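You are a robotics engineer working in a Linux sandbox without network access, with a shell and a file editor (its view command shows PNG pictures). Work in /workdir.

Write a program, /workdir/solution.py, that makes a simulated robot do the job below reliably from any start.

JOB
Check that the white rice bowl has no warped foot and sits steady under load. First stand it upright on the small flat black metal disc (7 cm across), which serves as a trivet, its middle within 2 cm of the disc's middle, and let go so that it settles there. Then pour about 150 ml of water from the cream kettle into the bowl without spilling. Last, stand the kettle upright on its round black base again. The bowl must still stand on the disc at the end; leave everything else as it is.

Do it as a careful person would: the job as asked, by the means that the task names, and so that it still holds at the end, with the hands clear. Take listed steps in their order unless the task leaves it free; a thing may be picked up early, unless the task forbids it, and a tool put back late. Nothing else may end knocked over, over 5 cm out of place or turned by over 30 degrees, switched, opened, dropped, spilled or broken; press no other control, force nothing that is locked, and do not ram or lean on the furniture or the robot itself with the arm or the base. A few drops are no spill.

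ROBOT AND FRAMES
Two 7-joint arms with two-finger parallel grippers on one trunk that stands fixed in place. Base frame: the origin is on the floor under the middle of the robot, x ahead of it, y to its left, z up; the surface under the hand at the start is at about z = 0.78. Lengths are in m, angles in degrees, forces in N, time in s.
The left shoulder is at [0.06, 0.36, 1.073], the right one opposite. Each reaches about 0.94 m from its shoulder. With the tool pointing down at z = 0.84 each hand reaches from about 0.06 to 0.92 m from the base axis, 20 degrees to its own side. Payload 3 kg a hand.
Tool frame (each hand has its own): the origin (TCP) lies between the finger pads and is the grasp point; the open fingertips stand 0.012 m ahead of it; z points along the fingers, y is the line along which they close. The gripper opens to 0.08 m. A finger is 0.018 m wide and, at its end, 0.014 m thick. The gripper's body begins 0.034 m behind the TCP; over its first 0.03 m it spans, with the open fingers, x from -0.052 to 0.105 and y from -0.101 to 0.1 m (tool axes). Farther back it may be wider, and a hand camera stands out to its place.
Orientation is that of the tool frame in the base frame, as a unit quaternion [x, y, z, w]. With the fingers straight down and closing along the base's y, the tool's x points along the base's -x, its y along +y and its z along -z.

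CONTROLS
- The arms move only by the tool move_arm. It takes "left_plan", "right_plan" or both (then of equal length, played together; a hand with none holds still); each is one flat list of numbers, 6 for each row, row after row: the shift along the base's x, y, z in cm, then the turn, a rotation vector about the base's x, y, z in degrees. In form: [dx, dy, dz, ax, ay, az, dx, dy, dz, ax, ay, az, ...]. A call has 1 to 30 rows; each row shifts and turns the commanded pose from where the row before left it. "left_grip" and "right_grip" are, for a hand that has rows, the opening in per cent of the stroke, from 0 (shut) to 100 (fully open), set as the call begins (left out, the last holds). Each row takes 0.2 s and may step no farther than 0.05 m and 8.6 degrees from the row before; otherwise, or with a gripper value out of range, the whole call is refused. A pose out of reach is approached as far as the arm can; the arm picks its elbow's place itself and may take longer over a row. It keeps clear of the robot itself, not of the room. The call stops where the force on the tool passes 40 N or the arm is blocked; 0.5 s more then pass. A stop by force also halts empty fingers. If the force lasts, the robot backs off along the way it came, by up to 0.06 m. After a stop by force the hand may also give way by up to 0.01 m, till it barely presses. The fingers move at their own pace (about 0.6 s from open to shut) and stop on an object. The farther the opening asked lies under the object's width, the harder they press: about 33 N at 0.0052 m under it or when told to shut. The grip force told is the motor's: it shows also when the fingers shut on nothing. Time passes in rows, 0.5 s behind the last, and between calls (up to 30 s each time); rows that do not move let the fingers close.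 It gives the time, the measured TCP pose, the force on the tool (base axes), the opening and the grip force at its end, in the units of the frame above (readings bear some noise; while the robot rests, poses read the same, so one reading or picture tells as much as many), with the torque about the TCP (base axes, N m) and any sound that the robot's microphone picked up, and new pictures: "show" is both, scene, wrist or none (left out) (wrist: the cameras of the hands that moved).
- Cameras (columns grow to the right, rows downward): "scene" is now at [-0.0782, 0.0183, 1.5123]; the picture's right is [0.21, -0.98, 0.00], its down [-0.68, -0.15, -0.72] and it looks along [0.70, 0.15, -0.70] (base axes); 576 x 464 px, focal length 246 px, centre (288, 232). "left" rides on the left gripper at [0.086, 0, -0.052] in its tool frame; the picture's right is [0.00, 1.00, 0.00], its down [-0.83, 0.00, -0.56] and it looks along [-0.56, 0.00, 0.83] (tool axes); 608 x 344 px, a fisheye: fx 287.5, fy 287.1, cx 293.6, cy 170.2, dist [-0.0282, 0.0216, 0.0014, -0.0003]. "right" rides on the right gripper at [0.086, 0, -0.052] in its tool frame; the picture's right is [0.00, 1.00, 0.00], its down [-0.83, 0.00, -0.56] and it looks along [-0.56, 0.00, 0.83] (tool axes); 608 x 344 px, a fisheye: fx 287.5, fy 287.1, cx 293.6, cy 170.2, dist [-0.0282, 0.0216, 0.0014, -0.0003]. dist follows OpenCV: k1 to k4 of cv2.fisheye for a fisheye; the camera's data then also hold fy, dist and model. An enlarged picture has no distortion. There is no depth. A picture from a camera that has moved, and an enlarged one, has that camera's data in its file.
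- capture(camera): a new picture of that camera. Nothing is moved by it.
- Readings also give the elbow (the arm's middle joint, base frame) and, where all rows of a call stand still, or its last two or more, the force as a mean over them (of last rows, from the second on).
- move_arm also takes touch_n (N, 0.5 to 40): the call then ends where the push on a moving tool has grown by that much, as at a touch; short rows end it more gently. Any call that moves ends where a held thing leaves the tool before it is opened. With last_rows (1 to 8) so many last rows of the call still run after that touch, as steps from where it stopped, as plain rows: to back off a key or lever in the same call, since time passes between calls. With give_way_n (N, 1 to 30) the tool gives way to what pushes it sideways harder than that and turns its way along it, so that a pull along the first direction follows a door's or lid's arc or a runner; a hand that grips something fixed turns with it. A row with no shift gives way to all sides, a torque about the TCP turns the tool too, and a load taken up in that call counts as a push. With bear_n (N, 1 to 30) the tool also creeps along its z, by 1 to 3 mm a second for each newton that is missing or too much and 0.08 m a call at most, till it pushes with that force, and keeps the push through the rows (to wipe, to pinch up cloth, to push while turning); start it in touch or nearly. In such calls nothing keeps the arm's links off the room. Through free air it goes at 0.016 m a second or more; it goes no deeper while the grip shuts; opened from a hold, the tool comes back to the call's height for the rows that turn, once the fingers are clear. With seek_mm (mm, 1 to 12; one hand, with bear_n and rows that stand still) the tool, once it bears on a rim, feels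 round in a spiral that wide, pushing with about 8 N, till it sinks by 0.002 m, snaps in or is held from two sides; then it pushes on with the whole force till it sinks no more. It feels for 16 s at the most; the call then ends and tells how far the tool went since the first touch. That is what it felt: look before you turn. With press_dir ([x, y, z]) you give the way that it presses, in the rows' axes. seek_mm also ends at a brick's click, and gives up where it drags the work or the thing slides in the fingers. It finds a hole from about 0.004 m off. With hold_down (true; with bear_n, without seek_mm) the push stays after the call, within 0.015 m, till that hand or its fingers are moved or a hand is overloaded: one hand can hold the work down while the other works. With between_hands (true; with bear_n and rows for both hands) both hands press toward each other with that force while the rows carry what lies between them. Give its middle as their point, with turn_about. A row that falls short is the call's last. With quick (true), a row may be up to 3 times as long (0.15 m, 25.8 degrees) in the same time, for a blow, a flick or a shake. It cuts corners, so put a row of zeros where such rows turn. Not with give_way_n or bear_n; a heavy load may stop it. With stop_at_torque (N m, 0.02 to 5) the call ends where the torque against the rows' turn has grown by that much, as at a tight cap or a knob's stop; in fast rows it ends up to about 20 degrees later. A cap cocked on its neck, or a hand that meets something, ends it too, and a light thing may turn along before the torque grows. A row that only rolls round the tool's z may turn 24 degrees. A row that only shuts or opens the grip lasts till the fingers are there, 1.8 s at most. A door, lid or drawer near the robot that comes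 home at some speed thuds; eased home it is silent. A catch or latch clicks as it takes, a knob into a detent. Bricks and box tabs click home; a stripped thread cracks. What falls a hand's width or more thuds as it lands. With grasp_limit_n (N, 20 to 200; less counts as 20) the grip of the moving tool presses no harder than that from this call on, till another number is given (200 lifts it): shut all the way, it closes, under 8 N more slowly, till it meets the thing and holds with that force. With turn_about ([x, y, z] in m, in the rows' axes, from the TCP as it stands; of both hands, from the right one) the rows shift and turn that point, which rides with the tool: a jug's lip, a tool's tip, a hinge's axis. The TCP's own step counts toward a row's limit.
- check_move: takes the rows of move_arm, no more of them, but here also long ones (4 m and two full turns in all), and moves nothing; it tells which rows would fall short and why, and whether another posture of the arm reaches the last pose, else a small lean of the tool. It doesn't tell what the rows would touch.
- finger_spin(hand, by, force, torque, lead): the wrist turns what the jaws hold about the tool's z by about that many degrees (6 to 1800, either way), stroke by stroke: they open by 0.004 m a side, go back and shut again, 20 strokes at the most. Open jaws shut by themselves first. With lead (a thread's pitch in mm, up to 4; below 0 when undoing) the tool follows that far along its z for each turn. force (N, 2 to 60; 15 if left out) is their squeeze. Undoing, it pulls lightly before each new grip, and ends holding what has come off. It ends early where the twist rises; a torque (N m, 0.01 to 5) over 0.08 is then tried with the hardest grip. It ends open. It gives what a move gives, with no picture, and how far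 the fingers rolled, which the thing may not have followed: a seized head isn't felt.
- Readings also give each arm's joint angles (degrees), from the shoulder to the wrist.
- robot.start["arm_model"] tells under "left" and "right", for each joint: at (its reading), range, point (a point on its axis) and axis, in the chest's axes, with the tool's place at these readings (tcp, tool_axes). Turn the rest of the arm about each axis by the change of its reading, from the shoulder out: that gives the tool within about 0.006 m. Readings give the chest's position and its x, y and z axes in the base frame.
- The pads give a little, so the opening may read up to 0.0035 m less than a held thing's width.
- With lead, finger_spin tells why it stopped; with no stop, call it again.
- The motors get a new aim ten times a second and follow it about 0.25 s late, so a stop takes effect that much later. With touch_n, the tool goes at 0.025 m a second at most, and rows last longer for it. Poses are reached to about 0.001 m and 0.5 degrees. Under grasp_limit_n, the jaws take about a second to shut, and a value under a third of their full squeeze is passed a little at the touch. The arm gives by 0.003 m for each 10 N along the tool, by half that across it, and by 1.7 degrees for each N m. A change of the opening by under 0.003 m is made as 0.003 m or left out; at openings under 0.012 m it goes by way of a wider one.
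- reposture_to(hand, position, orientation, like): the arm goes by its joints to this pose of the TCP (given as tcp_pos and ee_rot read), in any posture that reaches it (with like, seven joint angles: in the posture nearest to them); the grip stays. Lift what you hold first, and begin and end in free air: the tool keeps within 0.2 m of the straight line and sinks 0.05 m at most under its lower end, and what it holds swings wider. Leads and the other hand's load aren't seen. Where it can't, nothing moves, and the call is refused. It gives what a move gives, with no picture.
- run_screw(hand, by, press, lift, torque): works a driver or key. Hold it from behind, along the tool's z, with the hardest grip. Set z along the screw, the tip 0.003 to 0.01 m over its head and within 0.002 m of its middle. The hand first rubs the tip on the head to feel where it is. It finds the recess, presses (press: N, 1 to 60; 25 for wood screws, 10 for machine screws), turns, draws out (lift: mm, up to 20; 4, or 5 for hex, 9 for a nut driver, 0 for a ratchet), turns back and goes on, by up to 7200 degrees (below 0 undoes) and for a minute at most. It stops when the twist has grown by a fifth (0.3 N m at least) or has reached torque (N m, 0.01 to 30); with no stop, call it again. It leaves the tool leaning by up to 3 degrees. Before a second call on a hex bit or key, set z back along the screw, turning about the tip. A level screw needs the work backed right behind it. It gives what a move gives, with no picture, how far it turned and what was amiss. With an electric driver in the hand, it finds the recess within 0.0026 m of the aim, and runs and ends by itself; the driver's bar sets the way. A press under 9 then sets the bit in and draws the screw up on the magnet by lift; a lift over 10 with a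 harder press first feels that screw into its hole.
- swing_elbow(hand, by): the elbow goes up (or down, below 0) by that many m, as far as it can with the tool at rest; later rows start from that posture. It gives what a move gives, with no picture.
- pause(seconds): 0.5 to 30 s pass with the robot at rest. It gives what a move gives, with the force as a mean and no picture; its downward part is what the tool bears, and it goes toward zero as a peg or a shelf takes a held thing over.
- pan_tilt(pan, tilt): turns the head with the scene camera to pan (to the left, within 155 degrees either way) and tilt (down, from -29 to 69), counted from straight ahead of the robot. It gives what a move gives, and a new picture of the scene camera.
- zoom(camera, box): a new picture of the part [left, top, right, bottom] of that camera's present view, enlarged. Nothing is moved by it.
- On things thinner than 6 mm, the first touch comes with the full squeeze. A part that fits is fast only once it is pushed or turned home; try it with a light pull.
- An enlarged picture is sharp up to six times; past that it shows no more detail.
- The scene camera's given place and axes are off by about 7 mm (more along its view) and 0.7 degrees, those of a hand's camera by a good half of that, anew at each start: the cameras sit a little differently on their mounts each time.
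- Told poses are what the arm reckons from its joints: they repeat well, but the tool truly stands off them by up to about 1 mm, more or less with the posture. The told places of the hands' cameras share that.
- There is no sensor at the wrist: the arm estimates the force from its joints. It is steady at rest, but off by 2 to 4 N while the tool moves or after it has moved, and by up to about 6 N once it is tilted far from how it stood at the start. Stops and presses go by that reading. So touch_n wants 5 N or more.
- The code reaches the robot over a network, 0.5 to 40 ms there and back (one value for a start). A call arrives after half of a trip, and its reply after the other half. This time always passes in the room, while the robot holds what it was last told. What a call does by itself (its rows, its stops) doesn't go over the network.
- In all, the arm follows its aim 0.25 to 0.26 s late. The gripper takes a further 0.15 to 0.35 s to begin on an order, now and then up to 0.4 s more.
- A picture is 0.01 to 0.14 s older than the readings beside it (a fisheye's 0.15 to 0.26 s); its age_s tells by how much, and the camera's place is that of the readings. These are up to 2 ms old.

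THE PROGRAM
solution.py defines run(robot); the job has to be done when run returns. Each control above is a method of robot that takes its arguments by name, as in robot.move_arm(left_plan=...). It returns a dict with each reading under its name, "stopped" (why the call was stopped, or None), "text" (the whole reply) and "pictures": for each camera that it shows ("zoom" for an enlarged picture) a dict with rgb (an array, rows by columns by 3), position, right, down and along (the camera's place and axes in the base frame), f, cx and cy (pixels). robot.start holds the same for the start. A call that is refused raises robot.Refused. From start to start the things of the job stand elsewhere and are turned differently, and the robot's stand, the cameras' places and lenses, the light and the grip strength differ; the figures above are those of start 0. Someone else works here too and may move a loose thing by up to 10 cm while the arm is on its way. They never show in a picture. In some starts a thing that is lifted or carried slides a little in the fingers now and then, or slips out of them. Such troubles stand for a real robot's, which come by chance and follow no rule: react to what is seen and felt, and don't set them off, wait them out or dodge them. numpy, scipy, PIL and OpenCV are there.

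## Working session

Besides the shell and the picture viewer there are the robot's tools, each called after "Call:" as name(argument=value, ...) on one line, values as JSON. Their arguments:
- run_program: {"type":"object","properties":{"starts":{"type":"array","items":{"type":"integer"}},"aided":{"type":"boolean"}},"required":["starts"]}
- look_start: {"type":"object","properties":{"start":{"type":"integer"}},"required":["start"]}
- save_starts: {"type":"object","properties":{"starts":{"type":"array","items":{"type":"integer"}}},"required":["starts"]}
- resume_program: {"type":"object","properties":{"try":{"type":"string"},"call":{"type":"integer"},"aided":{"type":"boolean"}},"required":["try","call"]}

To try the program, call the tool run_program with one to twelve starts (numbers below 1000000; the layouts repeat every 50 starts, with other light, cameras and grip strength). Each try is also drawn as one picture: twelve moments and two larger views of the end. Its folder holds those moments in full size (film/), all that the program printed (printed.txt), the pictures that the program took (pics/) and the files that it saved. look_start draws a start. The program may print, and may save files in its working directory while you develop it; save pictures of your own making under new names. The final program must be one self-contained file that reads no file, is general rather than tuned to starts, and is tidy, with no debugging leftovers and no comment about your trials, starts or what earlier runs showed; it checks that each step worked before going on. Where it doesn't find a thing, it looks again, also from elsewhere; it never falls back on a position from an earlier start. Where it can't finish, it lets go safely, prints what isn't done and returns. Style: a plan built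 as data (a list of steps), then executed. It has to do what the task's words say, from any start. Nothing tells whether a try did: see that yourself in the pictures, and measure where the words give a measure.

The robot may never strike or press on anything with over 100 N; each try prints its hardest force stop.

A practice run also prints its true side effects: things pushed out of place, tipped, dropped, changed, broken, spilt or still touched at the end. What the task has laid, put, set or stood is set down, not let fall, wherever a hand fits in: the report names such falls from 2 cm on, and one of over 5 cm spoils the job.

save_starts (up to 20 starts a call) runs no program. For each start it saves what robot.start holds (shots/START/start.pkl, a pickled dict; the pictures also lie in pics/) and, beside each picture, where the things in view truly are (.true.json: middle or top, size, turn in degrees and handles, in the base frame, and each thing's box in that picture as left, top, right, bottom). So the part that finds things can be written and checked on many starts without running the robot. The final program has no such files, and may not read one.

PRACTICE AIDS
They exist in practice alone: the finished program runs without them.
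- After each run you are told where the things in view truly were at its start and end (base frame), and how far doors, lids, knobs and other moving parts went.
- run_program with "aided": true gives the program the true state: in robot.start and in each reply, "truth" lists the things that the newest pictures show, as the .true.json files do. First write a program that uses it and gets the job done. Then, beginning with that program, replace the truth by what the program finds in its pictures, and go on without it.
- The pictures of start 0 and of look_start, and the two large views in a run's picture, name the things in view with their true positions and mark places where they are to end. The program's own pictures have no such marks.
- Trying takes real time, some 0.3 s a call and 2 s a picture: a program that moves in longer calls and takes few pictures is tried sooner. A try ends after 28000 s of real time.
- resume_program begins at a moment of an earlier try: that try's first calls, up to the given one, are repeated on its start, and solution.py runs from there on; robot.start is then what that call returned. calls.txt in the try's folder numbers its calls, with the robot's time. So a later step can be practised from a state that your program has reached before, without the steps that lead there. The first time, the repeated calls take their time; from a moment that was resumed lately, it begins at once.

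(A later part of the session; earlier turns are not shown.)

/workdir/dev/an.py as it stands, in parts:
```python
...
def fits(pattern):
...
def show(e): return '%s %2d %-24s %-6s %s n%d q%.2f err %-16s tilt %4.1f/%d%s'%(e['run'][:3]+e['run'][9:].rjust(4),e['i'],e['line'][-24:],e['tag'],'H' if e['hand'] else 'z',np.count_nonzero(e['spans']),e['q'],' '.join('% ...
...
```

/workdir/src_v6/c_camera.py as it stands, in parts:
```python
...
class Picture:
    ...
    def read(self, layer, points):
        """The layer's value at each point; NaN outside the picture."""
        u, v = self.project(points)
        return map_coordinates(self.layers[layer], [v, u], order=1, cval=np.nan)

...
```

Call:
run_program(starts=[403,421], aided=true)

```text
start 403: the program ran to its end; ended at 730 s after 349 calls; force stops 0; side effects: kettle base was pushed out of place; picture: runs/063_start403/film.png
truly, at the start (base frame, m): rice bowl middle [0.621, 0.127, 0.812], turned 157.0 degrees; burner cap middle [0.481, 0.113, 0.788], turned -179.0 degrees; kettle middle [0.79, -0.097, 0.894], turned -90.0 degrees; kettle lid middle [0.791, -0.069, 0.995], turned to -0.0 degrees (shut 0.0, open 82.0); microwave power dial middle [0.59, 0.547, 0.974], turned to 180.0 degrees (shut 0.0, open 180.0); urn lid middle [0.691, -0.56, 1.187], turned -90.0 degrees; sponge middle [0.53, -0.3, 0.795]; urn tap lever middle [0.535, -0.56, 0.953], turned to 0.0 degrees (shut 0.0, open 60.0); kettle switch middle [0.693, -0.121, 0.818], turned to -0.0 degrees (shut 0.0, open 14.0); microwave timer dial middle [0.59, 0.547, 0.877], turned to -0.0 degrees (shut 0.0, open 300.0); urn heat dial middle [0.582, -0.5, 0.831], turned to 180.0 degrees (shut 180.0, open 0.0)
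truly, at the end (base frame, m): rice bowl middle [0.483, 0.113, 0.828], turned 174.0 degrees; burner cap middle [0.481, 0.113, 0.788], turned -179.0 degrees; kettle middle [0.823, -0.043, 0.894], turned 123.0 degrees; urn lid middle [0.691, -0.56, 1.187], turned -90.0 degrees; urn tap lever middle [0.535, -0.56, 0.953], turned to 0.0 degrees (shut 0.0, open 60.0); microwave power dial middle [0.59, 0.547, 0.974], turned to 180.0 degrees (shut 0.0, open 180.0)
truly, parts that move: kettle lid turns from 0 (shut) to 82 (open) degrees: -0 at the start, -0 to 3.2 on the way, -0 at the end; microwave power dial turns from 0 (shut) to 180 (open) degrees: 180 at the start, 180 to 180 on the way, 180 at the end; urn tap lever turns from 0 (shut) to 60 (open) degrees: 0 at the start, 0 to 0 on the way, 0 at the end; kettle switch turns from 0 (shut) to 14 (open) degrees: -0 at the start, -0 to -0 on the way, 0 at the end; microwave timer dial turns from 0 (shut) to 300 (open) degrees: -0 at the start, -0 to -0 on the way, -0 at the end; urn heat dial turns from 180 (shut) to 0 (open) degrees: 180 at the start, 180 to 180 on the way, 180 at the end
by -38 got -11 spout 2 shift [2.5 1. ] base ([0.82, -0.059, 0.791], -115.0) (0.0231, 19.7, [0.2, -1.6, 2.2])
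stroke right yaw 21 dip 71 by -38 got -8 spout -6 shift [ 2.1 -2.4] base ([0.822, -0.059, 0.791], -116.0) (0.0231, 20.4, [-2.8, -1.1, 1.5])
stroke right yaw 21 dip 71 by -38 got -7 spout -13 shift [-0.5 -0. ] base ([0.824, -0.059, 0.791], -118.0) (0.0231, 20.6, [-2.5, -0.6, 1.2])
stroke right yaw 21 dip 69 by -38 got -4 spout -17 shift [3.6 0.6] base ([0.827, -0.06, 0.791], -120.0) (0.0227, 19.8, [-1.7, -0.7, 3.0])
stroke right yaw 21 dip 69 by -38 got -5 spout -22 shift [ 4.2 -1.4] base ([0.831, -0.061, 0.791], -123.0) (0.0227, 19.9, [-2.9, -1.0, 1.2])
stroke right yaw 21 dip 69 by -37 got -10 spout -32 shift [ 0.2 -1.9] base ([0.832, -0.061, 0.791], -125.0) (0.0231, 20.5, [-3.4, 0.1, 1.9])
stroke right yaw 21 dip 69 by -26 got -4 spout -36 shift [ 1.  -1.7] base ([0.833, -0.062, 0.791], -125.0) (0.0231, 20.2, [-1.7, -2.1, 2.2])
stroke right yaw 23 dip 68 by -23 got -4 spout -39 shift [ 1.6 -1. ] base ([0.834, -0.063, 0.791], -126.0) (0.0227, 20.2, [-2.3, 0.3, 1.8])
stroke right yaw 23 dip 68 by -19 got -2 spout -41 shift [0.3 0.3] base ([0.835, -0.063, 0.791], -127.0) (0.0231, 20.2, [-2.0, -1.0, 0.7])
stroke right yaw 23 dip 68 by -17 got -5 spout -47 shift [-2.6 -2.1] base ([0.835, -0.063, 0.791], -127.0) (0.0231, 19.8, [-2.1, -2.1, 2.0])
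stroke right yaw 23 dip 68 by -12 got -0 spout -47 shift [ 0.6 -0.2] base ([0.835, -0.064, 0.791], -127.0) (0.0227, 20.1, [-2.7, -1.2, 0.9])
stroke right yaw 31 dip 69 by -12 got -4 spout -51 shift [ 0.2 -1.7] base ([0.836, -0.064, 0.791], -128.0) (0.0231, 20.4, [-4.4, 1.1, 1.6])
stroke right yaw 31 dip 69 by -7 got -1 spout -52 shift [1.3 1.2] base ([0.836, -0.065, 0.791], -129.0) (0.0231, 20.1, [-5.1, 0.1, 1.5])
stroke right yaw 31 dip 69 by -6 got -2 spout -54 shift [0.9 0.6] base ([0.837, -0.065, 0.791], -129.0) (0.0227, 19.9, [-5.5, -1.8, 1.5])
stroke right yaw 31 dip 69 by -4 got 1 spout -53 shift [1.  0.2] base ([0.837, -0.065, 0.791], -129.0) (0.0227, 20.1, [-5.6, 1.6, 0.7])
stroke right yaw 32 dip 68 by -5 got -1 spout -54 shift [-0.6 -0.5] base ([0.837, -0.065, 0.791], -129.0) (0.0231, 19.3, [-2.0, -3.0, 2.3])
stroke right yaw 32 dip 68 by -4 got 0 spout -54 shift [-0.2 -0.3] base ([0.837, -0.065, 0.791], -129.0) (0.0231, 20.2, [-4.2, 1.8, 0.9])
stroke right yaw 32 dip 68 by -5 got -2 spout -56 shift [1.4 0.7] base ([0.837, -0.065, 0.791], -129.0) (0.0231, 20.1, [-4.6, 1.1, 1.8])
end t 729.9 calls 349

start 421: the program ran to its end; ended at 185 s after 93 calls; force stops 0; side effects: none; picture: runs/063_start421/film.png
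truly, at the start (base frame, m): rice bowl middle [0.638, -0.031, 0.812], turned -56.0 degrees; burner cap middle [0.419, -0.148, 0.788], turned -13.0 degrees; kettle middle [0.79, -0.299, 0.894], turned -90.0 degrees; urn tap lever middle [0.535, -0.56, 0.953], turned to 0.0 degrees (shut 0.0, open 60.0); sponge middle [0.53, -0.3, 0.795]; kettle lid middle [0.791, -0.271, 0.995], turned to -0.0 degrees (shut 0.0, open 82.0); urn heat dial middle [0.582, -0.5, 0.831], turned to 180.0 degrees (shut 180.0, open 0.0); kettle switch middle [0.693, -0.323, 0.818], turned to -0.0 degrees (shut 0.0, open 14.0); urn middle [0.665, -0.56, 0.975], turned -90.0 degrees; mug middle [0.713, 0.216, 0.828], turned -80.0 degrees; kettle base middle [0.79, -0.268, 0.791], turned -90.0 degrees; tea towel middle [0.371, -0.603, 0.781], its own corners [[0.291, -0.45, 0.782], [0.289, -0.746, 0.781], [0.442, -0.753, 0.781], [0.444, -0.457, 0.782]], 100% lying open
truly, at the end (base frame, m): rice bowl middle [0.425, -0.154, 0.828], turned -87.0 degrees; burner cap middle [0.419, -0.148, 0.788], turned -13.0 degrees; kettle middle [0.778, -0.244, 0.894], turned 124.0 degrees; urn lid middle [0.691, -0.56, 1.187], turned -90.0 degrees; urn tap lever middle [0.535, -0.56, 0.953], turned to 0.0 degrees (shut 0.0, open 60.0); microwave power dial middle [0.59, 0.547, 0.974], turned to 180.0 degrees (shut 0.0, open 180.0)
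truly, parts that move: urn tap lever turns from 0 (shut) to 60 (open) degrees: 0 at the start, 0 to 0 on the way, 0 at the end; kettle lid turns from 0 (shut) to 82 (open) degrees: -0 at the start, -0 to 2.2 on the way, -0 at the end; urn heat dial turns from 180 (shut) to 0 (open) degrees: 180 at the start, 180 to 180 on the way, 180 at the end; kettle switch turns from 0 (shut) to 14 (open) degrees: -0 at the start, -0 to -0 on the way, 0 at the end; microwave power dial turns from 0 (shut) to 180 (open) degrees: 180 at the start, 180 to 180 on the way, 180 at the end; tea table right drawer slides from 0 (shut) to 320 (open) mm: 0 at the start, 0 to 0 on the way, 0 at the end
stroke right yaw -55 dip 81 by -38 got -32 spout 59 shift [ 3.1 -0.2] base ([0.79, -0.268, 0.791], -90.0) (0.0227, 41.6, [-2.5, -0.4, 0.9])
stroke right yaw -55 dip 81 by -38 got -38 spout 21 shift [1.  0.1] base ([0.79, -0.268, 0.791], -90.0) (0.0227, 42.0, [-0.4, -1.5, 2.8])
stroke right yaw -55 dip 81 by -38 got -37 spout -16 shift [ 0.3 -1.1] base ([0.79, -0.268, 0.791], -90.0) (0.0221, 41.8, [-1.5, -0.7, 3.5])
stroke right yaw -55 dip 81 by -38 got -35 spout -51 shift [ 0.7 -2. ] base ([0.791, -0.268, 0.791], -91.0) (0.0227, 41.5, [-3.7, -1.2, 1.2])
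stroke right yaw -56 dip 83 by -5 got -5 spout -56 shift [0.3 1.3] base ([0.791, -0.268, 0.791], -91.0) (0.0227, 42.4, [-0.1, -0.3, 2.1])
end t 184.5 calls 93
```

```bash
cd /workdir; export OMP_NUM_THREADS=1; sed -n 1,45p src/a_geometry.py; head -3 dev/x[0-9]*.py dev/e[0-9].py | cut -c1-170 | grep -v '^$' | head -90; head -22 runs/063_start403/printed.txt | cut -c1-170
```

```text
"""Stand the rice bowl on the trivet, pour 150 ml of water into it, put the kettle back.

Lengths are in m and angles in degrees, in the base frame unless a tool frame is named.
A pose is a pair (position, rotation matrix); most helpers also take stacks of them.
"""
from collections import namedtuple
from contextlib import suppress
from types import SimpleNamespace

import cv2
import numpy as np
from scipy.ndimage import distance_transform_edt, map_coordinates
from scipy.spatial.transform import Rotation

TABLE = 0.78
UP = np.array([0.0, 0.0, 1.0])
HANDS = ("left", "right")
OTHER = {"left": "right", "right": "left"}
SIDE = {"left": 1, "right": -1}

BOWL_RADIUS, BOWL_HEIGHT = 0.065, 0.063
PINCH_RADIUS, PINCH_HEIGHT, PINCH_DIP = 0.0585, 0.049, 73
DISC_HEIGHT = 0.0165
SEAT = TABLE + 0.016                            # height of the kettle's foot on its base
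KNOB_OUT, KNOB_HEIGHT = 0.013, 0.224            # from the middle of the kettle's foot
HOOK_OUT, HOOK_HEIGHT = 0.102, 0.105
LIP = np.array([0.0775, 0.0, 0.184])
BAR, BAR_IN_HAND = np.array([-0.125, 0.0, 0.113]), np.array([0.009, 0.0, -0.019])
WEDGED = 9.5                                    # how far the upright kettle leans forward in the hand
RANDOM = np.random.default_rng(0)


class Trouble(Exception):
    """A step cannot be finished."""


class OutOfReach(Trouble):
    """The hand ended short of its aim."""


# ---------------------------------------------------------------- geometry

def heading(angle):
    a = np.radians(angle)
    return np.stack([np.cos(a), np.sin(a), np.zeros_like(a)], -1)
==> dev/x1.py <==
RESUMED='/workdir/runs/018_start54/log.pkl'
HOOK_HEIGHT=0.105
POURING_LIP=np.array([0.098,0,0.182])
==> dev/x10.py <==
# fault injection: the bowl hangs 18 mm lower in the fingers
STOP_AT='plan_pouring'
_feel=Job.feel_for
==> dev/x11.py <==
# fault injection: the kettle hangs 30 mm lower in the fingers at the first try, and 15 mm at the second
_feel=Job.feel_for; OFF=[0.03,0.015]
def feel_for(self,pose,name):
==> dev/x12.py <==
def run(robot):
    rig=Rig.__new__(Rig); rig.robot=robot; rig.readings=robot.pause(seconds=0.5); h='right'
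    print(rig.readings['right_joint angles'],rig.pose(h)[0])
==> dev/x13.py <==
_st=Rig.straighten
def straighten(self,hand):
    a=np.degrees(self.posture(hand)).round(); t=self.readings['t']; _st(self,hand); b=np.degrees(self.posture(hand)).round()
==> dev/x14.py <==
# dumps the scene and postures at each planning
PLANS=[]
_bw=best_way
==> dev/x15.py <==
# always draws the kettle
_face=Job.face_handle
def face_handle(self):
==> dev/x16.py <==
ATTEMPTS=2
STOP_AT='plan_pouring'
_rb=Job.release_bowl
==> dev/x17.py <==
# fault injection: the first placing is off by 24 mm, in a direction that depends on the start
ATTEMPTS=5
STOP_AT='plan_pouring'
==> dev/x18.py <==
STOP_AT='plan_again'
ATTEMPTS=2
_st=Job.stroke
==> dev/x2.py <==
STOP_AT="turn_kettle"
==> dev/x3.py <==
_let=Job.let_go
TRIES=[0]
def _once(job):
==> dev/x4.py <==
def run(robot):
    rig=Rig(robot); job=Job.__new__(Job); job.rig=rig; job.clear_view()
    T={t['name']:t for t in robot.start['truth']}
==> dev/x5.py <==
def run(robot):
    rig=Rig.__new__(Rig); rig.robot=robot; rig.readings=robot.start; h='right'
    print(robot.start['right_joint angles'],robot.start['right_elbow'],rig.pose(h)[0])
==> dev/x6.py <==
def run(robot):
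    rig=Rig.__new__(Rig); rig.robot=robot; rig.readings=robot.start; h='right'
    def state():
==> dev/x7.py <==
XH='left'; XB=(np.array([0.5340724652899613, 0.2170388652037325, 0.7989456971565786]),np.array([[0.9992119658300335, 0.0, -0.0396919052462847], [-0.0008413439353610988, 0
def run(robot):
    r=robot.capture(camera='scene'); head=Picture(r['pictures']['scene'],XEYE)
==> dev/x8.py <==
# fault injection: drop the bowl mid-carry once; trouble in the middle of the first pour
FAULTS={'drop':1,'pour':1}
_go=Job.go
==> dev/x9.py <==
def run(robot):
    rig=Rig.__new__(Rig); rig.robot=robot; rig.readings=robot.start; h='right'
    rig.play(h,np.zeros((2,6)),show='both')
==> dev/e1.py <==
def run(robot):
    b=Bot(robot); h='right'
    K=np.array(b.T['kettle']['handles'][0])+[0,0.125,0]; K[2]=0.796
==> dev/e2.py <==
def run(robot):
    b=Bot(robot); h='right'
    K=np.array(b.T['kettle']['handles'][0])+[0,0.125,0]; K[2]=0.796
==> dev/e3.py <==
def run(robot):
    b=Bot(robot); h='right'
    K=np.array(b.T['kettle']['handles'][0])+[0,0.125,0]; K[2]=0.796
==> dev/e4.py <==
def run(robot):
    b=Bot(robot); h='right'
    K=np.array(b.T['kettle']['handles'][0])+[0,0.125,0]; K[2]=0.796
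==> dev/e5.py <==
def run(robot):
    b=Bot(robot); h='right'; A=b.arm[h]
    K=np.array(b.T['kettle']['handles'][0])+[0,0.125,0]; K[2]=0.796
MOVED rice bowl [0.621, 0.127, 0.812] [0.604, 0.056, 0.812] call 14 t 20.1 [0.15 0.79]
MOVED rice bowl [0.604, 0.056, 0.812] [0.599, 0.039, 0.812] call 15 t 21.0 [0.17 0.78]
Could not pick up the bowl: the bowl is not where it should be.
stroke right yaw 22 dip 78 by -38 got -6 spout 84 shift [ 5.9 -1.9] base ([0.79, -0.066, 0.791], -90.0) (0.0231, 20.1, [-2.9, 2.4, 0.3])
stroke right yaw 22 dip 78 by -38 got -4 spout 80 shift [2.5 2.3] base ([0.794, -0.064, 0.791], -93.0) (0.0231, 19.7, [-2.4, 1.9, 2.7])
stroke right yaw 22 dip 78 by -38 got -2 spout 77 shift [1.2 0.8] base ([0.795, -0.064, 0.791], -94.0) (0.0231, 20.1, [-0.6, -0.8, 2.1])
stroke right yaw 22 dip 78 by -38 got -5 spout 73 shift [2.4 2.2] base ([0.797, -0.063, 0.791], -96.0) (0.0231, 20.1, [-4.4, 1.1, 1.5])
stroke right yaw 20 dip 74 by -38 got -5 spout 68 shift [1.6 1.8] base ([0.799, -0.062, 0.791], -97.0) (0.0227, 20.2, [-1.3, -0.7, 2.9])
stroke right yaw 20 dip 74 by -38 got -7 spout 60 shift [ 1.4 -0.7] base ([0.8, -0.062, 0.791], -98.0) (0.0231, 19.8, [-2.9, 2.6, 1.0])
stroke right yaw 20 dip 74 by -38 got -5 spout 56 shift [ 0.1 -0.6] base ([0.801, -0.061, 0.791], -99.0) (0.0227, 20.2, [-3.6, -0.8, 0.7])
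stroke right yaw 20 dip 74 by -38 got -7 spout 49 shift [2.2 0.5] base ([0.802, -0.061, 0.791], -100.0) (0.0231, 19.9, [-1.4, -0.6, 0.1])
stroke right yaw 23 dip 73 by -38 got -6 spout 43 shift [3.1 1.6] base ([0.806, -0.06, 0.791], -103.0) (0.0231, 20.3, [-1.7, -1.0, 1.9])
stroke right yaw 23 dip 73 by -38 got -8 spout 35 shift [3.7 0.3] base ([0.81, -0.059, 0.791], -107.0) (0.0231, 19.6, [-3.2, 0.6, 0.9])
stroke right yaw 23 dip 73 by -38 got -8 spout 27 shift [2.4 1.1] base ([0.812, -0.059, 0.791], -108.0) (0.0231, 19.5, [-2.7, -0.1, 2.1])
stroke right yaw 23 dip 73 by -38 got -9 spout 19 shift [-0.2 -2.9] base ([0.813, -0.059, 0.791], -109.0) (0.0227, 19.8, [-1.3, -1.9, 0.6])
stroke right yaw 21 dip 71 by -38 got -5 spout 13 shift [6.  0.5] base ([0.817, -0.059, 0.791], -113.0) (0.0227, 20.5, [-3.7, 0.7, 2.0])
stroke right yaw 21 dip 71 by -38 got -11 spout 2 shift [2.5 1. ] base ([0.82, -0.059, 0.791], -115.0) (0.0231, 19.7, [0.2, -1.6, 2.2])
stroke right yaw 21 dip 71 by -38 got -8 spout -6 shift [ 2.1 -2.4] base ([0.822, -0.059, 0.791], -116.0) (0.0231, 20.4, [-2.8, -1.1, 1.5])
stroke right yaw 21 dip 71 by -38 got -7 spout -13 shift [-0.5 -0. ] base ([0.824, -0.059, 0.791], -118.0) (0.0231, 20.6, [-2.5, -0.6, 1.2])
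stroke right yaw 21 dip 69 by -38 got -4 spout -17 shift [3.6 0.6] base ([0.827, -0.06, 0.791], -120.0) (0.0227, 19.8, [-1.7, -0.7, 3.0])
stroke right yaw 21 dip 69 by -38 got -5 spout -22 shift [ 4.2 -1.4] base ([0.831, -0.061, 0.791], -123.0) (0.0227, 19.9, [-2.9, -1.0, 1.2])
stroke right yaw 21 dip 69 by -37 got -10 spout -32 shift [ 0.2 -1.9] base ([0.832, -0.061, 0.791], -125.0) (0.0231, 20.5, [-3.4, 0.1, 1.9])
```

```bash
cd /workdir; export OMP_NUM_THREADS=1; cat > /tmp/a.py <<'E'
exec(open('/workdir/dev/an.py').read())
G=log('063_start403'); print([n for n in G['notes']][:16])
E=[e for e in fits('063_start403') if 'turn_kettle' in e['line']][:4]
for e in E: print(show(e),e['call'],e['result'][0],e['T']['kettle'],e['T'].get('kettle lid'))
P=E[1]['P']; import cv2
im=np.asarray(E[1]['pic']['rgb']); cv2.imwrite('/tmp/m.png',cv2.resize(im[...,::-1],None,fx=2,fy=2))
E
python /tmp/a.py; sed -n 50,68p runs/063_start403/calls.txt
```

```text
[(0, 'clear_view', 0.0), (2, 'survey', 6.1), (6, 'pick_bowl', 7.2), (10, 'bowl_route', 'left', [90.0, -75.0, -86.01, -0.4]), (15, 'let_go', 21.0), (17, 'clear_view', 29.7), (17, 'survey', 29.7), (21, 'pick_bowl', 30.7), (25, 'bowl_route', 'left', [-90.0, 38.29, 57.91, -0.06]), (33, 'carry_bowl', 51.8), (39, 'place_bowl', 58.2), (50, 'survey', 77.5), (53, 'check_bowl', 78.9), (53, 'plan_pouring', 78.9), (55, 'kettle_route', 'left', [-57.32, 0.54, 0.35, 1.23, -96.62, 20.02, 0.6, 0.12, 1.26, -63.37, -56.76, 0.0]), (55, 'turn_kettle', 78.9)]
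063 403 34 rn_kettle/look_at_kettle kettle H n3 q0.73 err   -1   -1    0   tilt  0.0/0 yaw 0.1 59 [ 0.7884 -0.0668  0.796 ] {'name': 'kettle', 'centre': [0.79, -0.097, 0.894], 'size': [0.219, 0.156, 0.196], 'yaw': -90.0, 'tilt': 0, 'foot_top_z': [0.796, 0.992], 'handles': [[0.79, -0.191, 0.909]]} {'name': 'kettle lid', 'centre': [0.791, -0.069, 0.995], 'handles': [[0.79, -0.053, 1.018]], 'moves': 'turns', 'axis': [1.0, 0.0, 0.0], 'pivot': [0.79, -0.128, 0.995], 'now': -0.0, 'shut_open': [0.0, 82.0]}
063 403 35 ke/stroke/look_at_kettle kettle H n2 q0.51 err    1   -1    0   tilt  0.0/0 yaw 0.1 61 [ 0.7908 -0.0665  0.796 ] {'name': 'kettle', 'centre': [0.79, -0.097, 0.894], 'size': [0.219, 0.156, 0.196], 'yaw': -90.0, 'tilt': 0, 'foot_top_z': [0.796, 0.992], 'handles': [[0.79, -0.191, 0.909]]} {'name': 'kettle lid', 'centre': [0.791, -0.069, 0.995], 'handles': [[0.79, -0.053, 1.018]], 'moves': 'turns', 'axis': [1.0, 0.0, 0.0], 'pivot': [0.79, -0.128, 0.995], 'now': -0.0, 'shut_open': [0.0, 82.0]}
063 403 36 ke/stroke/look_at_kettle kettle H n3 q0.71 err   -1   -1    0   tilt  0.0/0 yaw -0.3 67 [ 0.7943 -0.0686  0.796 ] {'name': 'kettle', 'centre': [0.792, -0.099, 0.894], 'size': [0.219, 0.156, 0.196], 'yaw': -96.0, 'tilt': 0, 'foot_top_z': [0.796, 0.992], 'handles': [[0.782, -0.192, 0.909]]} {'name': 'kettle lid', 'centre': [0.796, -0.071, 0.995], 'handles': [[0.797, -0.055, 1.018]], 'moves': 'turns', 'axis': [0.99, -0.11, 0.0], 'pivot': [0.789, -0.129, 0.995], 'now': -0.0, 'shut_open': [0.0, 82.0]}
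063 403 37 ke/stroke/look_at_kettle kettle H n2 q0.46 err    1   -0    0   tilt  0.0/0 yaw -0.3 69 [ 0.7963 -0.0678  0.796 ] {'name': 'kettle', 'centre': [0.792, -0.099, 0.894], 'size': [0.219, 0.156, 0.196], 'yaw': -96.0, 'tilt': 0, 'foot_top_z': [0.796, 0.992], 'handles': [[0.782, -0.192, 0.909]]} {'name': 'kettle lid', 'centre': [0.796, -0.071, 0.995], 'handles': [[0.797, -0.055, 1.018]], 'moves': 'turns', 'axis': [0.99, -0.11, 0.0], 'pivot': [0.789, -0.129, 0.995], 'now': -0.0, 'shut_open': [0.0, 82.0]}
50 77.5 s zoom
51 78.9 s pan_tilt
52 79.0 s zoom
53 79.5 s zoom
54 89.2 s check_move
55 96.7 s check_move
56 97.8 s check_move
57 98.8 s check_move
58 103.7 s move_arm
59 105.4 s move_arm
60 107.5 s move_arm
61 108.5 s move_arm
62 111.1 s move_arm
63 114.0 s move_arm
64 117.0 s move_arm
65 119.7 s move_arm
66 121.9 s move_arm
67 122.8 s move_arm
68 125.0 s move_arm
```

View /tmp/m.png

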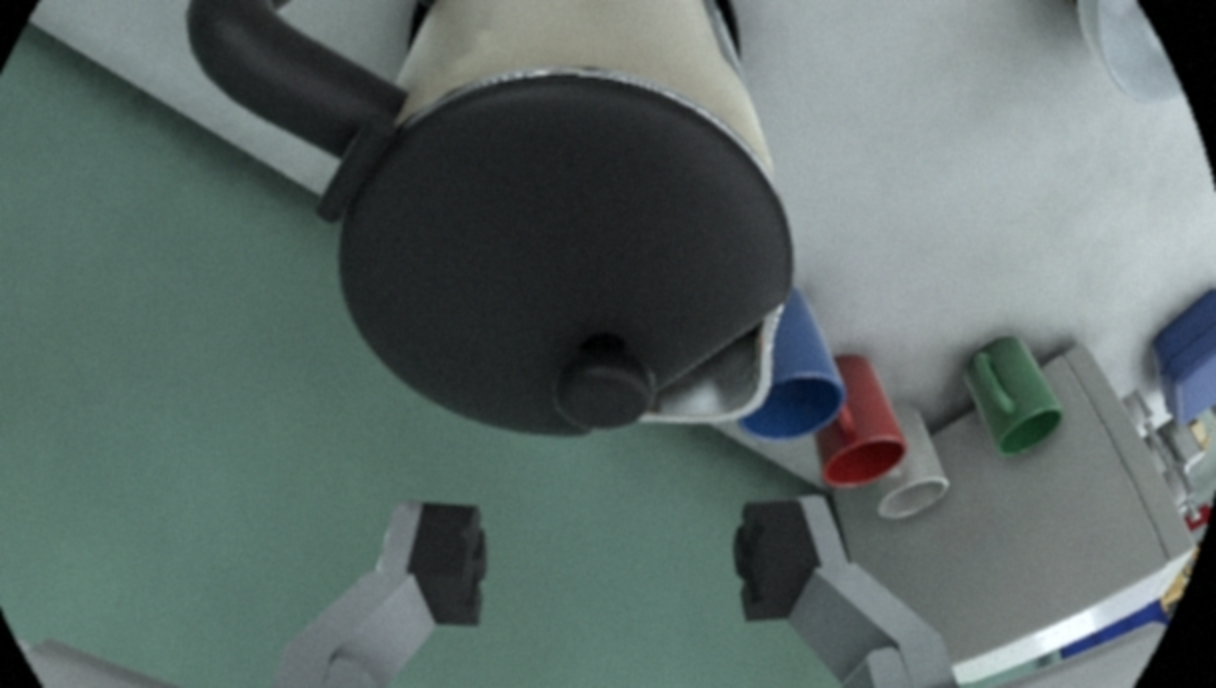

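```bash
cd /workdir; for i in 1 2 3 4; do echo "== e$i"; tail -n +4 dev/e$i.py | cut -c1-190 | head -24; done; for d in runs/00[1-7]*; do echo $d; head -8 $d/printed.txt | cut -c1-200; done 2>/dev/null | head -70
```

```text
== e1
    a=np.radians(25)
    z=np.array([np.sin(a),0,-np.cos(a)])
    R=frame(z,[0,-1,0])
    g=K+[0,-0.088,0.173]
    b.go(h,g-z*0.12,R,show='both'); b.say(h,'pre','kettle')
    b.go(h,g,R,v=0.015,grip=60,show='both'); b.say(h,'at','kettle')
    b.grip(h,0,show='both'); b.say(h,'shut','kettle')
    for i in range(4):
        b.go(h,b.pose(h)[0]+[0,0,0.015],v=0.005,show='both'); b.say(h,'lift','kettle')
    print(b.s['text'])
    b.upd(robot.pause(seconds=3)); b.say(h,'pause')
    b.upd(robot.capture(camera='scene')); b.say(h,'pause','kettle')
    robot.zoom(camera='scene',box=[310,130,430,250])
    robot.zoom(camera='right',box=[200,150,400,344])
== e2
    a=np.radians(25)
    z=np.array([np.cos(a),np.sin(a),0])
    R=frame(z,[0,-1,0])
    g=K+[0,-0.090,0.173]
    print(robot.check_move(right_plan=list(np.sum(b.rows(h,g-z*0.12,R),0)))['text'])
    b.go(h,g-z*0.12+[0,0,0.05],R,show='both'); b.say(h,'pre','kettle')
    b.go(h,g-z*0.08,R,grip=60,show='both'); b.say(h,'pre','kettle')
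    b.go(h,g,R,v=0.01,show='both',touch_n=6); b.say(h,'at','kettle')
    b.grip(h,0,show='both'); b.say(h,'shut','kettle')
    for i in range(4):
        b.go(h,b.pose(h)[0]+[0,0,0.015],v=0.005,show='both'); b.say(h,'lift','kettle')
    b.upd(robot.pause(seconds=5)); b.say(h,'pause')
    b.upd(robot.capture(camera='scene')); b.say(h,'pause','kettle')
    robot.zoom(camera='scene',box=[310,130,430,250])
    robot.zoom(camera='right',box=[200,150,400,344])
== e3
    if K[0]<0.795 and K[1]<-0.09:
        a=np.radians(30); z=np.array([np.cos(a),np.sin(a),0]); R=frame(z,[0,-1,0]); g=K+[0,-0.090,0.173]; q=[-46,62,65,104,153,34,57]
    else:
        a=np.radians(80); z=np.array([np.cos(a),np.sin(a),0]); R=frame(z,[0,0,1]); g=K+[0,-0.122,0.12]+z*0.021; q=[-2,61,-7,68,91,97,50]
    b.go(h,[0.6,-0.25,1.17])
    repost(b,h,g-z*0.06+[0,0,0.18],R,q); b.say(h,'rep')
    b.go(h,g-z*0.06,R,grip=60,show='both'); b.say(h,'pre')
    b.go(h,g,R,v=0.01,show='both',touch_n=6); brief(b,h,'at')
    b.grip(h,0,show='both'); brief(b,h,'shut')
    for i in range(4):
        b.go(h,b.pose(h)[0]+[0,0,0.015],v=0.005,show='both'); brief(b,h,'lift')
    b.upd(robot.pause(seconds=5))
    b.upd(robot.capture(camera='scene')); brief(b,h,'pause')
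    robot.zoom(camera='scene',box=[300,110,440,250])
    robot.zoom(camera='right',box=[200,150,400,344])
== e4
    if K[1]<-0.09:
        turn=60; R=frame([np.cos(.52),np.sin(.52),0],[0,-1,0]); g=[0,-0.090,0.173]; q=[71,42,-43,108,-93,55,58]
    else:
        turn=110; R=frame([0,1,0],[0,0,1]); g=[0,-0.122+0.021,0.12]; q=[50,47,-10,100,-115,70,-25]
    turn_kettle(b,h,K,turn)
    Rz=Rot.from_euler('z',-turn,degrees=True); R=Rz*R; g=K+Rz.apply(g); z=R.apply([0,0,1])
    b.go(h,g-z*0.1+[0,0,0.18],DOWN)
    repost(b,h,g-z*0.1+[0,0,0.15],R,q); b.say(h,'rep')
    b.go(h,g-z*0.07,R,grip=60,show='both'); b.say(h,'pre')
    b.go(h,g,R,v=0.01,show='both',touch_n=6); brief(b,h,'at')
    b.grip(h,0,show='both'); brief(b,h,'shut')
    for i in range(4):
        b.go(h,b.pose(h)[0]+[0,0,0.015],v=0.005,show='both'); brief(b,h,'lift')
    b.upd(robot.pause(seconds=5))
    b.upd(robot.capture(camera='scene')); brief(b,h,'pause')
    robot.zoom(camera='scene',box=[220,130,400,280])
runs/003_start0
<class 'list'> [{'name': 'rice bowl', 'centre': [0.587, 0.112, 0.812], 'size': [0.132, 0.129, 0.063], 'yaw': 122.0, 'tilt': 0, 'foot_top_z': [0.78, 0.843]}, {'name': 'burner cap', 'centre': [0.376, 0.
5.46 times; it has an f, cx and cy of its own {'position': array([-0.0782,  0.0183,  1.5123]), 'right': array([ 0.2083, -0.9781,  0.    ]), 'down': array([-0.6835, -0.1456, -0.7152]), 'along': array([
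every row is in reach
t: 2.2
left_tcp_pos: [0.5146, 0.2627, 1.1784]
left_ee_rot: [0.0, 1.0, 0.0, 0.0]
left_ft_force: [-0.4, -0.1, 1.0]
left_wrist_torque: [0.04, -0.06, -0.03]
runs/004_start0
pre t 3.8 p [0.7397, -0.1859, 1.0781] q [0.691, -0.69, 0.154, -0.153] F [-1.9, -1.0, 2.0] M [0.1, -0.08, 0.18] open 0.0801 gf 0.1 j [5.6, 15.9, 10.3, 104.7, -15.4, 36.3, -64.7]
      {'name': 'kettle', 'centre': [0.79, -0.129, 0.894], 'size': [0.219, 0.156, 0.196], 'yaw': -90.0, 'tilt': 0, 'foot_top_z': [0.796, 0.992], 'handles': [[0.79, -0.223, 0.909]]}
at t 6.2 p [0.7905, -0.1867, 0.9689] q [0.691, -0.69, 0.154, -0.153] F [-0.9, -0.8, 1.8] M [0.2, 0.03, 0.26] open 0.048 gf 0.1 j [7.0, 31.9, 7.5, 96.9, -19.7, 28.3, -62.1]
      {'name': 'kettle', 'centre': [0.79, -0.129, 0.894], 'size': [0.219, 0.156, 0.196], 'yaw': -90.0, 'tilt': 0, 'foot_top_z': [0.796, 0.992], 'handles': [[0.79, -0.223, 0.909]]}
shut t 8.4 p [0.7905, -0.187, 0.9692] q [0.692, -0.689, 0.153, -0.152] F [-0.4, -1.3, 3.5] M [0.09, 0.0, 0.32] open 0.024 gf 32.8 j [6.9, 31.9, 7.6, 96.8, -19.7, 28.5, -62.3]
      {'name': 'kettle', 'centre': [0.789, -0.13, 0.894], 'size': [0.219, 0.156, 0.196], 'yaw': -91.0, 'tilt': 0, 'foot_top_z': [0.796, 0.992], 'handles': [[0.788, -0.223, 0.909]]}
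lift t 10.6 p [0.7909, -0.1855, 0.9846] q [0.692, -0.689, 0.153, -0.153] F [-2.5, -0.3, -8.5] M [-0.13, -0.08, 0.15] open 0.024 gf 33.1 j [6.7, 30.7, 8.0, 96.5, -19.2, 29.9, -62.8]
      {'name': 'kettle', 'centre': [0.79, -0.137, 0.904], 'size': [0.219, 0.156, 0.196], 'yaw': -94.0, 'tilt': 6, 'foot_top_z': [0.794, 1.013], 'handles': [[0.785, -0.228, 0.928]]}
runs/005_start0
right hand would fall short: row 1 (row 1: joint 5 at its end (1 is at the shoulder); short by 0.048 m and 29.0 degrees; another posture of the arm reaches the last pose)
short by 0.031032688020951073 t: 6.0
left_tcp_pos: [0.515, 0.2628, 1.1781]
left_ee_rot: [0.0, 1.0, 0.0, 0.0]
left_ft_force: [0.1, 0.1, 0.1]
left_wrist_torque: [-0.01, -0.13, -0.01]
left_opening: 0.0801
left_gripper_force: 0.0
runs/006_start0
rep t 5.6 p [0.738, -0.2182, 1.1489] q [0.613, -0.353, 0.356, -0.61] F [-1.0, -2.4, 3.5] M [-0.03, 0.4, 0.11] open 0.0801 gf 0.0 j [-64.7, 45.2, 85.5, 110.2, 155.7, 18.4, 67.3]
STOP stopped in row 3 (right hand): the force on the tool passed its limit at 40 N (the readings are from after the stop); the commanded pose is now the measured one
short by 0.13311027806704318 t: 6.7
left_tcp_pos: [0.5142, 0.2628, 1.1783]
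left_ee_rot: [0.0, 1.0, 0.0, 0.0]
left_ft_force: [-0.8, 0.3, 0.3]
left_wrist_torque: [-0.08, -0.18, -0.09]
left_opening: 0.0801
runs/006_start3
rep t 3.8 p [0.7034, -0.1935, 1.0997] q [0.473, 0.688, 0.423, -0.353] F [-0.6, -0.4, -2.8] M [-0.03, -0.24, -0.32] open 0.08 gf 0.0 j [14.6, 25.6, -19.8, 93.2, 73.0, 90.5, 44.4]
STOP stopped in row 2 (right hand): the arm was blocked (hand on something outside); the commanded pose is now the measured one
short by 0.20403185081117392 t: 4.7
left_tcp_pos: [0.5084, 0.2932, 1.0929]
left_ee_rot: [0.0, 1.0, 0.0, 0.0]
left_ft_force: [0.7, 0.3, 0.8]
left_wrist_torque: [0.06, 0.04, -0.15]
left_opening: 0.08
runs/007_start0
turned p [0.7121, -0.1435, 0.9679] F [-1.5, -1.6, 0.6] M [0.31, 0.03, 0.16] open 0.0237 gf 32.9 | kettle [0.762, -0.112, 0.894] yaw -150.0 tilt 0 foot 0.796 [0.681, -0.159, 0.909]
{'name': 'kettle base', 'centre': [0.79, -0.098, 0.791], 'size': [0.179, 0.179, 0.023], 'yaw': -90.0, 'tilt': 0, 'foot_top_z': [0.78, 0.803]} [27.1, 29.0, -5.4, 94.9, -20.6, 55.2, 3.7]
rep t 21.2 p [0.6257, -0.0926, 1.1193] q [-0.353, 0.613, -0.613, 0.351] F [-2.7, -2.2, 2.4] M [-0.05, 0.34, 0.48] open 0.0477 gf 0.0 j [86.4, 13.5, -47.7, 121.8, -96.4, 68.4, 43.9]
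pre t 22.9 p [0.6509, -0.1077, 0.9687] q [0.351, -0.612, 0.613, -0.355] F [-3.5, -0.7, 3.4] M [0.05, 0.42, 0.25] open 0.0477 gf 0.0 j [77.6, 35.7, -42.8, 118.1, -94.3, 60.5, 61.3]
at p [0.7123, -0.143, 0.9691] F [-3.6, -1.4, 1.8] M [0.0, 0.51, 0.38] open 0.0477 gf 0.0 | kettle [0.762, -0.112, 0.894] yaw -150.0 tilt 0 foot 0.796 [0.681, -0.158, 0.909]
shut p [0.7123, -0.1428, 0.975] F [-5.4, -2.3, 16.6] M [0.01, 0.32, 0.37] open 0.0255 gf 33.1 | kettle [0.762, -0.112, 0.894] yaw -151.0 tilt 0 foot 0.796 [0.68, -0.158, 0.909]
short by 0.009
lift p [0.7123, -0.1427, 0.9813] F [-2.1, -2.1, -7.9] M [-0.36, 0.76, 0.32] open 0.0255 gf 33.5 | kettle [0.759, -0.113, 0.898] yaw -151.0 tilt 2 foot 0.796 [0.678, -0.159, 0.917]
runs/007_start3
turned p [0.7045, -0.035, 0.9677] F [-1.5, -0.7, -1.4] M [0.11, -0.22, -0.21] open 0.0239 gf 42.4 | kettle [0.761, -0.054, 0.894] yaw 160.0 tilt 0 foot 0.796 [0.673, -0.022, 0.909]
{'name': 'kettle base', 'centre': [0.79, -0.066, 0.791], 'size': [0.179, 0.179, 0.023], 'yaw': -90.0, 'tilt': 0, 'foot_top_z': [0.78, 0.803]} [35.4, 50.9, -9.5, 55.2, -5.5, 89.0, 49.3]
short by 0.05
rep t 22.1 p [0.6013, 0.0029, 1.066] q [0.697, -0.122, 0.697, 0.122] F [2.7, -2.8, -4.9] M [-0.31, -0.46, 0.16] open 0.0479 gf 0.1 j [57.8, 17.6, -9.4, 118.5, -103.7, 73.3, -41.6]
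pre t 23.8 p [0.6289, -0.0078, 0.9157] q [0.696, -0.124, 0.697, 0.122] F [0.9, -0.7, -2.1] M [-0.22, -0.03, -0.04] open 0.0479 gf 0.0 j [56.8, 37.3, -11.2, 111.6, -106.0, 73.1, -27.7]
at p [0.6953, -0.0317, 0.9164] F [-0.3, -1.0, -4.0] M [-0.36, -0.24, -0.05] open 0.0479 gf 0.0 | kettle [0.762, -0.054, 0.894] yaw 160.0 tilt 0 foot 0.796 [0.674, -0.021, 0.909]
STOP stopped in row 1 (right hand): the force on the tool passed its limit at 40 N (the readings are from after the
shut p [0.695, -0.0316, 0.9161] F [1.0, -2.0, -3.7] M [-0.28, -0.12, -0.05] open 0.0 gf 0.1 | kettle [0.765, -0.056, 0.894] yaw 160.0 tilt 0 foot 0.796 [0.677, -0.025, 0.909]
```

```bash
cd /workdir; grep -n "def turn_kettle" -A16 dev/e4.py dev/lib.py dev/e5.py dev/e6.py dev/e7.py dev/e8.py dev/e9.py dev/proto.py | cut -c1-190 | head -60; grep -l -i knob dev/*.py runs/0[01]*/solution.py | head -20; head -12 dev/tw.py | cut -c1-200
```

```text
dev/lib.py:106:def turn_kettle(b,h,K,deg):
dev/lib.py-107-    a=np.radians(20); z=np.array([np.sin(a),0,-np.cos(a)]); R=frame(z,[0,-1,0]); g=K+[0,-0.090,0.173]
dev/lib.py-108-    b.go(h,g-z*0.10,R); b.go(h,g,R,v=0.015,grip=60); b.grip(h,0)
dev/lib.py-109-    b.play(h,turn_rows(b,h,K,[0,0,-deg],int(deg/4)),show='scene'); brief(b,h,'turned'); print(b.T['kettle base'],b.s[h+'_joint angles'])
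dev/lib.py-110-    b.grip(h,60); p,R=b.pose(h); b.go(h,p-R.apply([0,0,0.1]))
dev/proto.py
dev/x6.py
runs/008_start25/solution.py
runs/009_start3/solution.py
runs/010_start3/solution.py
runs/011_start3/solution.py
runs/012_start3/solution.py
runs/013_start3/solution.py
runs/014_start3/solution.py
runs/015_start3/solution.py
runs/016_start3/solution.py
runs/017_start3/solution.py
runs/018_start50/solution.py
runs/018_start54/solution.py
runs/019_start54/solution.py
exec(open('/workdir/dev/an.py').read())
for pat in sys.argv[1:]:
  for d in sorted(glob.glob(f'/workdir/runs/{pat}*')):
    R=fits(os.path.basename(d))
    if not R: continue
    K=[e for e in R if 'turn_kettle' in e['line'] and e['tag']=='kettle' and np.count_nonzero(e['spans'])==3]
    y=[bearing(e['result'][1][:,0]) for e in K]
    g=[max(e['rd'][h+'_gripper_force'] for h in HANDS) for e in R if 'over_disc' in e['line']]
    f=[min(e['rd'][h+'_ft_force'][2] for h in HANDS) for e in R if 'lift_kettle/look_at_load' in e['line']]
    N=[n for n in log(R[0]['run'])['notes'] if len(n)==4 and n[1][0]=='t']
    print(R[0]['run'],'grip',g[:1],'Fz',f[:1],[int(x) for x,e in zip(np.round(wrap(np.diff(y))),K[1:]) if 'stroke' in e['line']],[(n[2][0],round(n[3][1]),round(n[3][2])) for n in N])
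```

```bash
cd /workdir; export OMP_NUM_THREADS=1; cat dev/plan9.py | cut -c1-220; cat dev/v0.py | cut -c1-200 | head -30; sed -n 46,84p src/a_geometry.py
```

```text
exec(open('/workdir/dev/plan8.py').read())
POST={-15:[-13,-44,-11,126,-8,97,-22],0:[0,-46,-18,126,-13,99,-15],18:[18,-52,-27,125,-21,103,-4]}
for s in map(int,sys.argv[1:]):
    rig,L,sc=scene_of(s); rig.reaches=lambda *a:True; out='%2d'%s
    for j,q in POST.items():
        Q={h:rig.arms[h].glide(np.radians(q)[None],home_pose(h))[0][-1,0] for h in HANDS}; rig.posture=lambda h:Q[h]
        job=types.SimpleNamespace(scene=sc,seated=True); out+=' |'
        def plan(route,*a,**k):
            global out
            try:
                w=best_way(rig,sc,route,*a,**k); m,c=margin_of(rig,sc,route,w); out+=' %s %3.0f %.2f'%(w.hand[0],1000*m,c); return w
            except Trouble: out+=' X  -9 9.99'
        sc.bowl=at_height(L['B'],TABLE); sc.spout=90
        plan(bowl_route,[{"hand":h,"roll":r} for h in HANDS for r in(90,-90)],BOWL_BOUNDS,price=lambda w:Job.crossing_price(job,w))
        sc.bowl=at_height(L['D'],TABLE+0.016)
        plan(twist_route,[{"hand":h,"by":-38} for h in HANDS],TWIST_BOUNDS)
        plan(kettle_route,[{"hand":h} for h in HANDS],{"spout":(-60,60),**KETTLE_BOUNDS},(160,12),lambda w:Job.turning_price(job,w))
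    print(out,flush=True)
import sys,pickle,glob,time; sys.path.insert(0,'/workdir/dev')
exec('\n\n'.join(open(f).read() for f in sorted(glob.glob('/workdir/src/*.py'))))
from layouts import layout
from mont import mont
from logs import log
np.set_printoptions(precision=4,suppress=True,linewidth=200)
def start(s): return pickle.load(open(f'/workdir/shots/{s}/start.pkl','rb'))
def tool(st,h): return np.array(st[h+'_tcp_pos']),Rotation.from_quat(st[h+'_ee_rot']).as_matrix()
def overlay(pic,model,p,R,scale=2,crop=True):
    im=cv2.resize(np.asarray(pic.data['rgb'])[:,:,::-1],None,fx=scale,fy=scale,interpolation=cv2.INTER_CUBIC); U=[]
    for (pts,n),layer,step in model((pic.eye-p)@R):
        u,v=pic.project(p+pts@R.T)
        for a,b in zip(u,v):
            c=(int(round((a+.5)*scale*16-8)),int(round((b+.5)*scale*16-8))); cv2.circle(im,c,16,(0,0,255) if layer=='bright' else (0,200,0),-1,cv2.LINE_AA,4); U.append((a,b))
    if crop:
        U=np.array(U)*scale; lo=np.maximum(U.min(0)-15,0).astype(int); hi=(U.max(0)+15).astype(int); im=im[lo[1]:hi[1],lo[0]:hi[0]]
    return im
ALL=list(range(40))+list(range(51,90,2))
def entries(run):
    G=log(run); st=G['start']; M={h:mount_error(Picture(st['pictures'][h]),tool(st,h)) for h in HANDS}
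    for e in G['log']:
        e['run']=run; e['hand']=None; sh=0
        if e['pic'].get('model')=='fisheye':
            e['hand']=h=min(HANDS,key=lambda h:np.linalg.norm(np.subtract(e['rd'][h+'_tcp_pos'],e['pic']['position']))); e['tool']=tool(e['rd'],h); sh=e['tool'][1]@M[h]
        e['P']=Picture(e['pic'],sh); T=e['T']; k=T['kettle']
        e['K']=at_height(np.array(k['handles'][0])-0.125*heading(k['yaw']),SEAT); e['spout']=wrap(k['yaw']+180)
        e['B']=np.array(T['rice bowl']['centre']); e['D']=at_height(T['burner cap']['centre'],TABLE)
    return G['log']
def fitsq(im,w=460,h=340):
    s=min(w/im.shape[1],h/im.shape[0]); return cv2.resize(im,None,fx=s,fy=s,interpolation=cv2.INTER_AREA)


def bearing(v):
    return np.degrees(np.arctan2(v[..., 1], v[..., 0]))


def wrap(angle):
    return (angle + 180) % 360 - 180


def spin(axis, angle):
    a = np.radians(angle)
    i, j = (axis + 1) % 3, (axis + 2) % 3
    R = np.zeros(np.shape(a) + (3, 3))
    R[..., axis, axis] = 1
    R[..., i, i] = R[..., j, j] = np.cos(a)
    R[..., j, i], R[..., i, j] = np.sin(a), -np.sin(a)
    return R


def tool_axes(yaw, dip, roll=0):
    """Fingers toward yaw and dip below level; at roll 0 the camera is on top."""
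    level = np.array([[0.0, 0.0, 1.0], [0.0, -1.0, 0.0], [1.0, 0.0, 0.0]])
    return spin(2, yaw) @ spin(1, dip) @ level @ spin(2, roll)


def at_height(place, z):
    return np.array([place[0], place[1], z])


def raised(pose, by):
    return pose[0] + by * UP, pose[1]


def backed(pose, by):
    return pose[0] - by * pose[1][..., 2], pose[1]


def apart(a, b):
```

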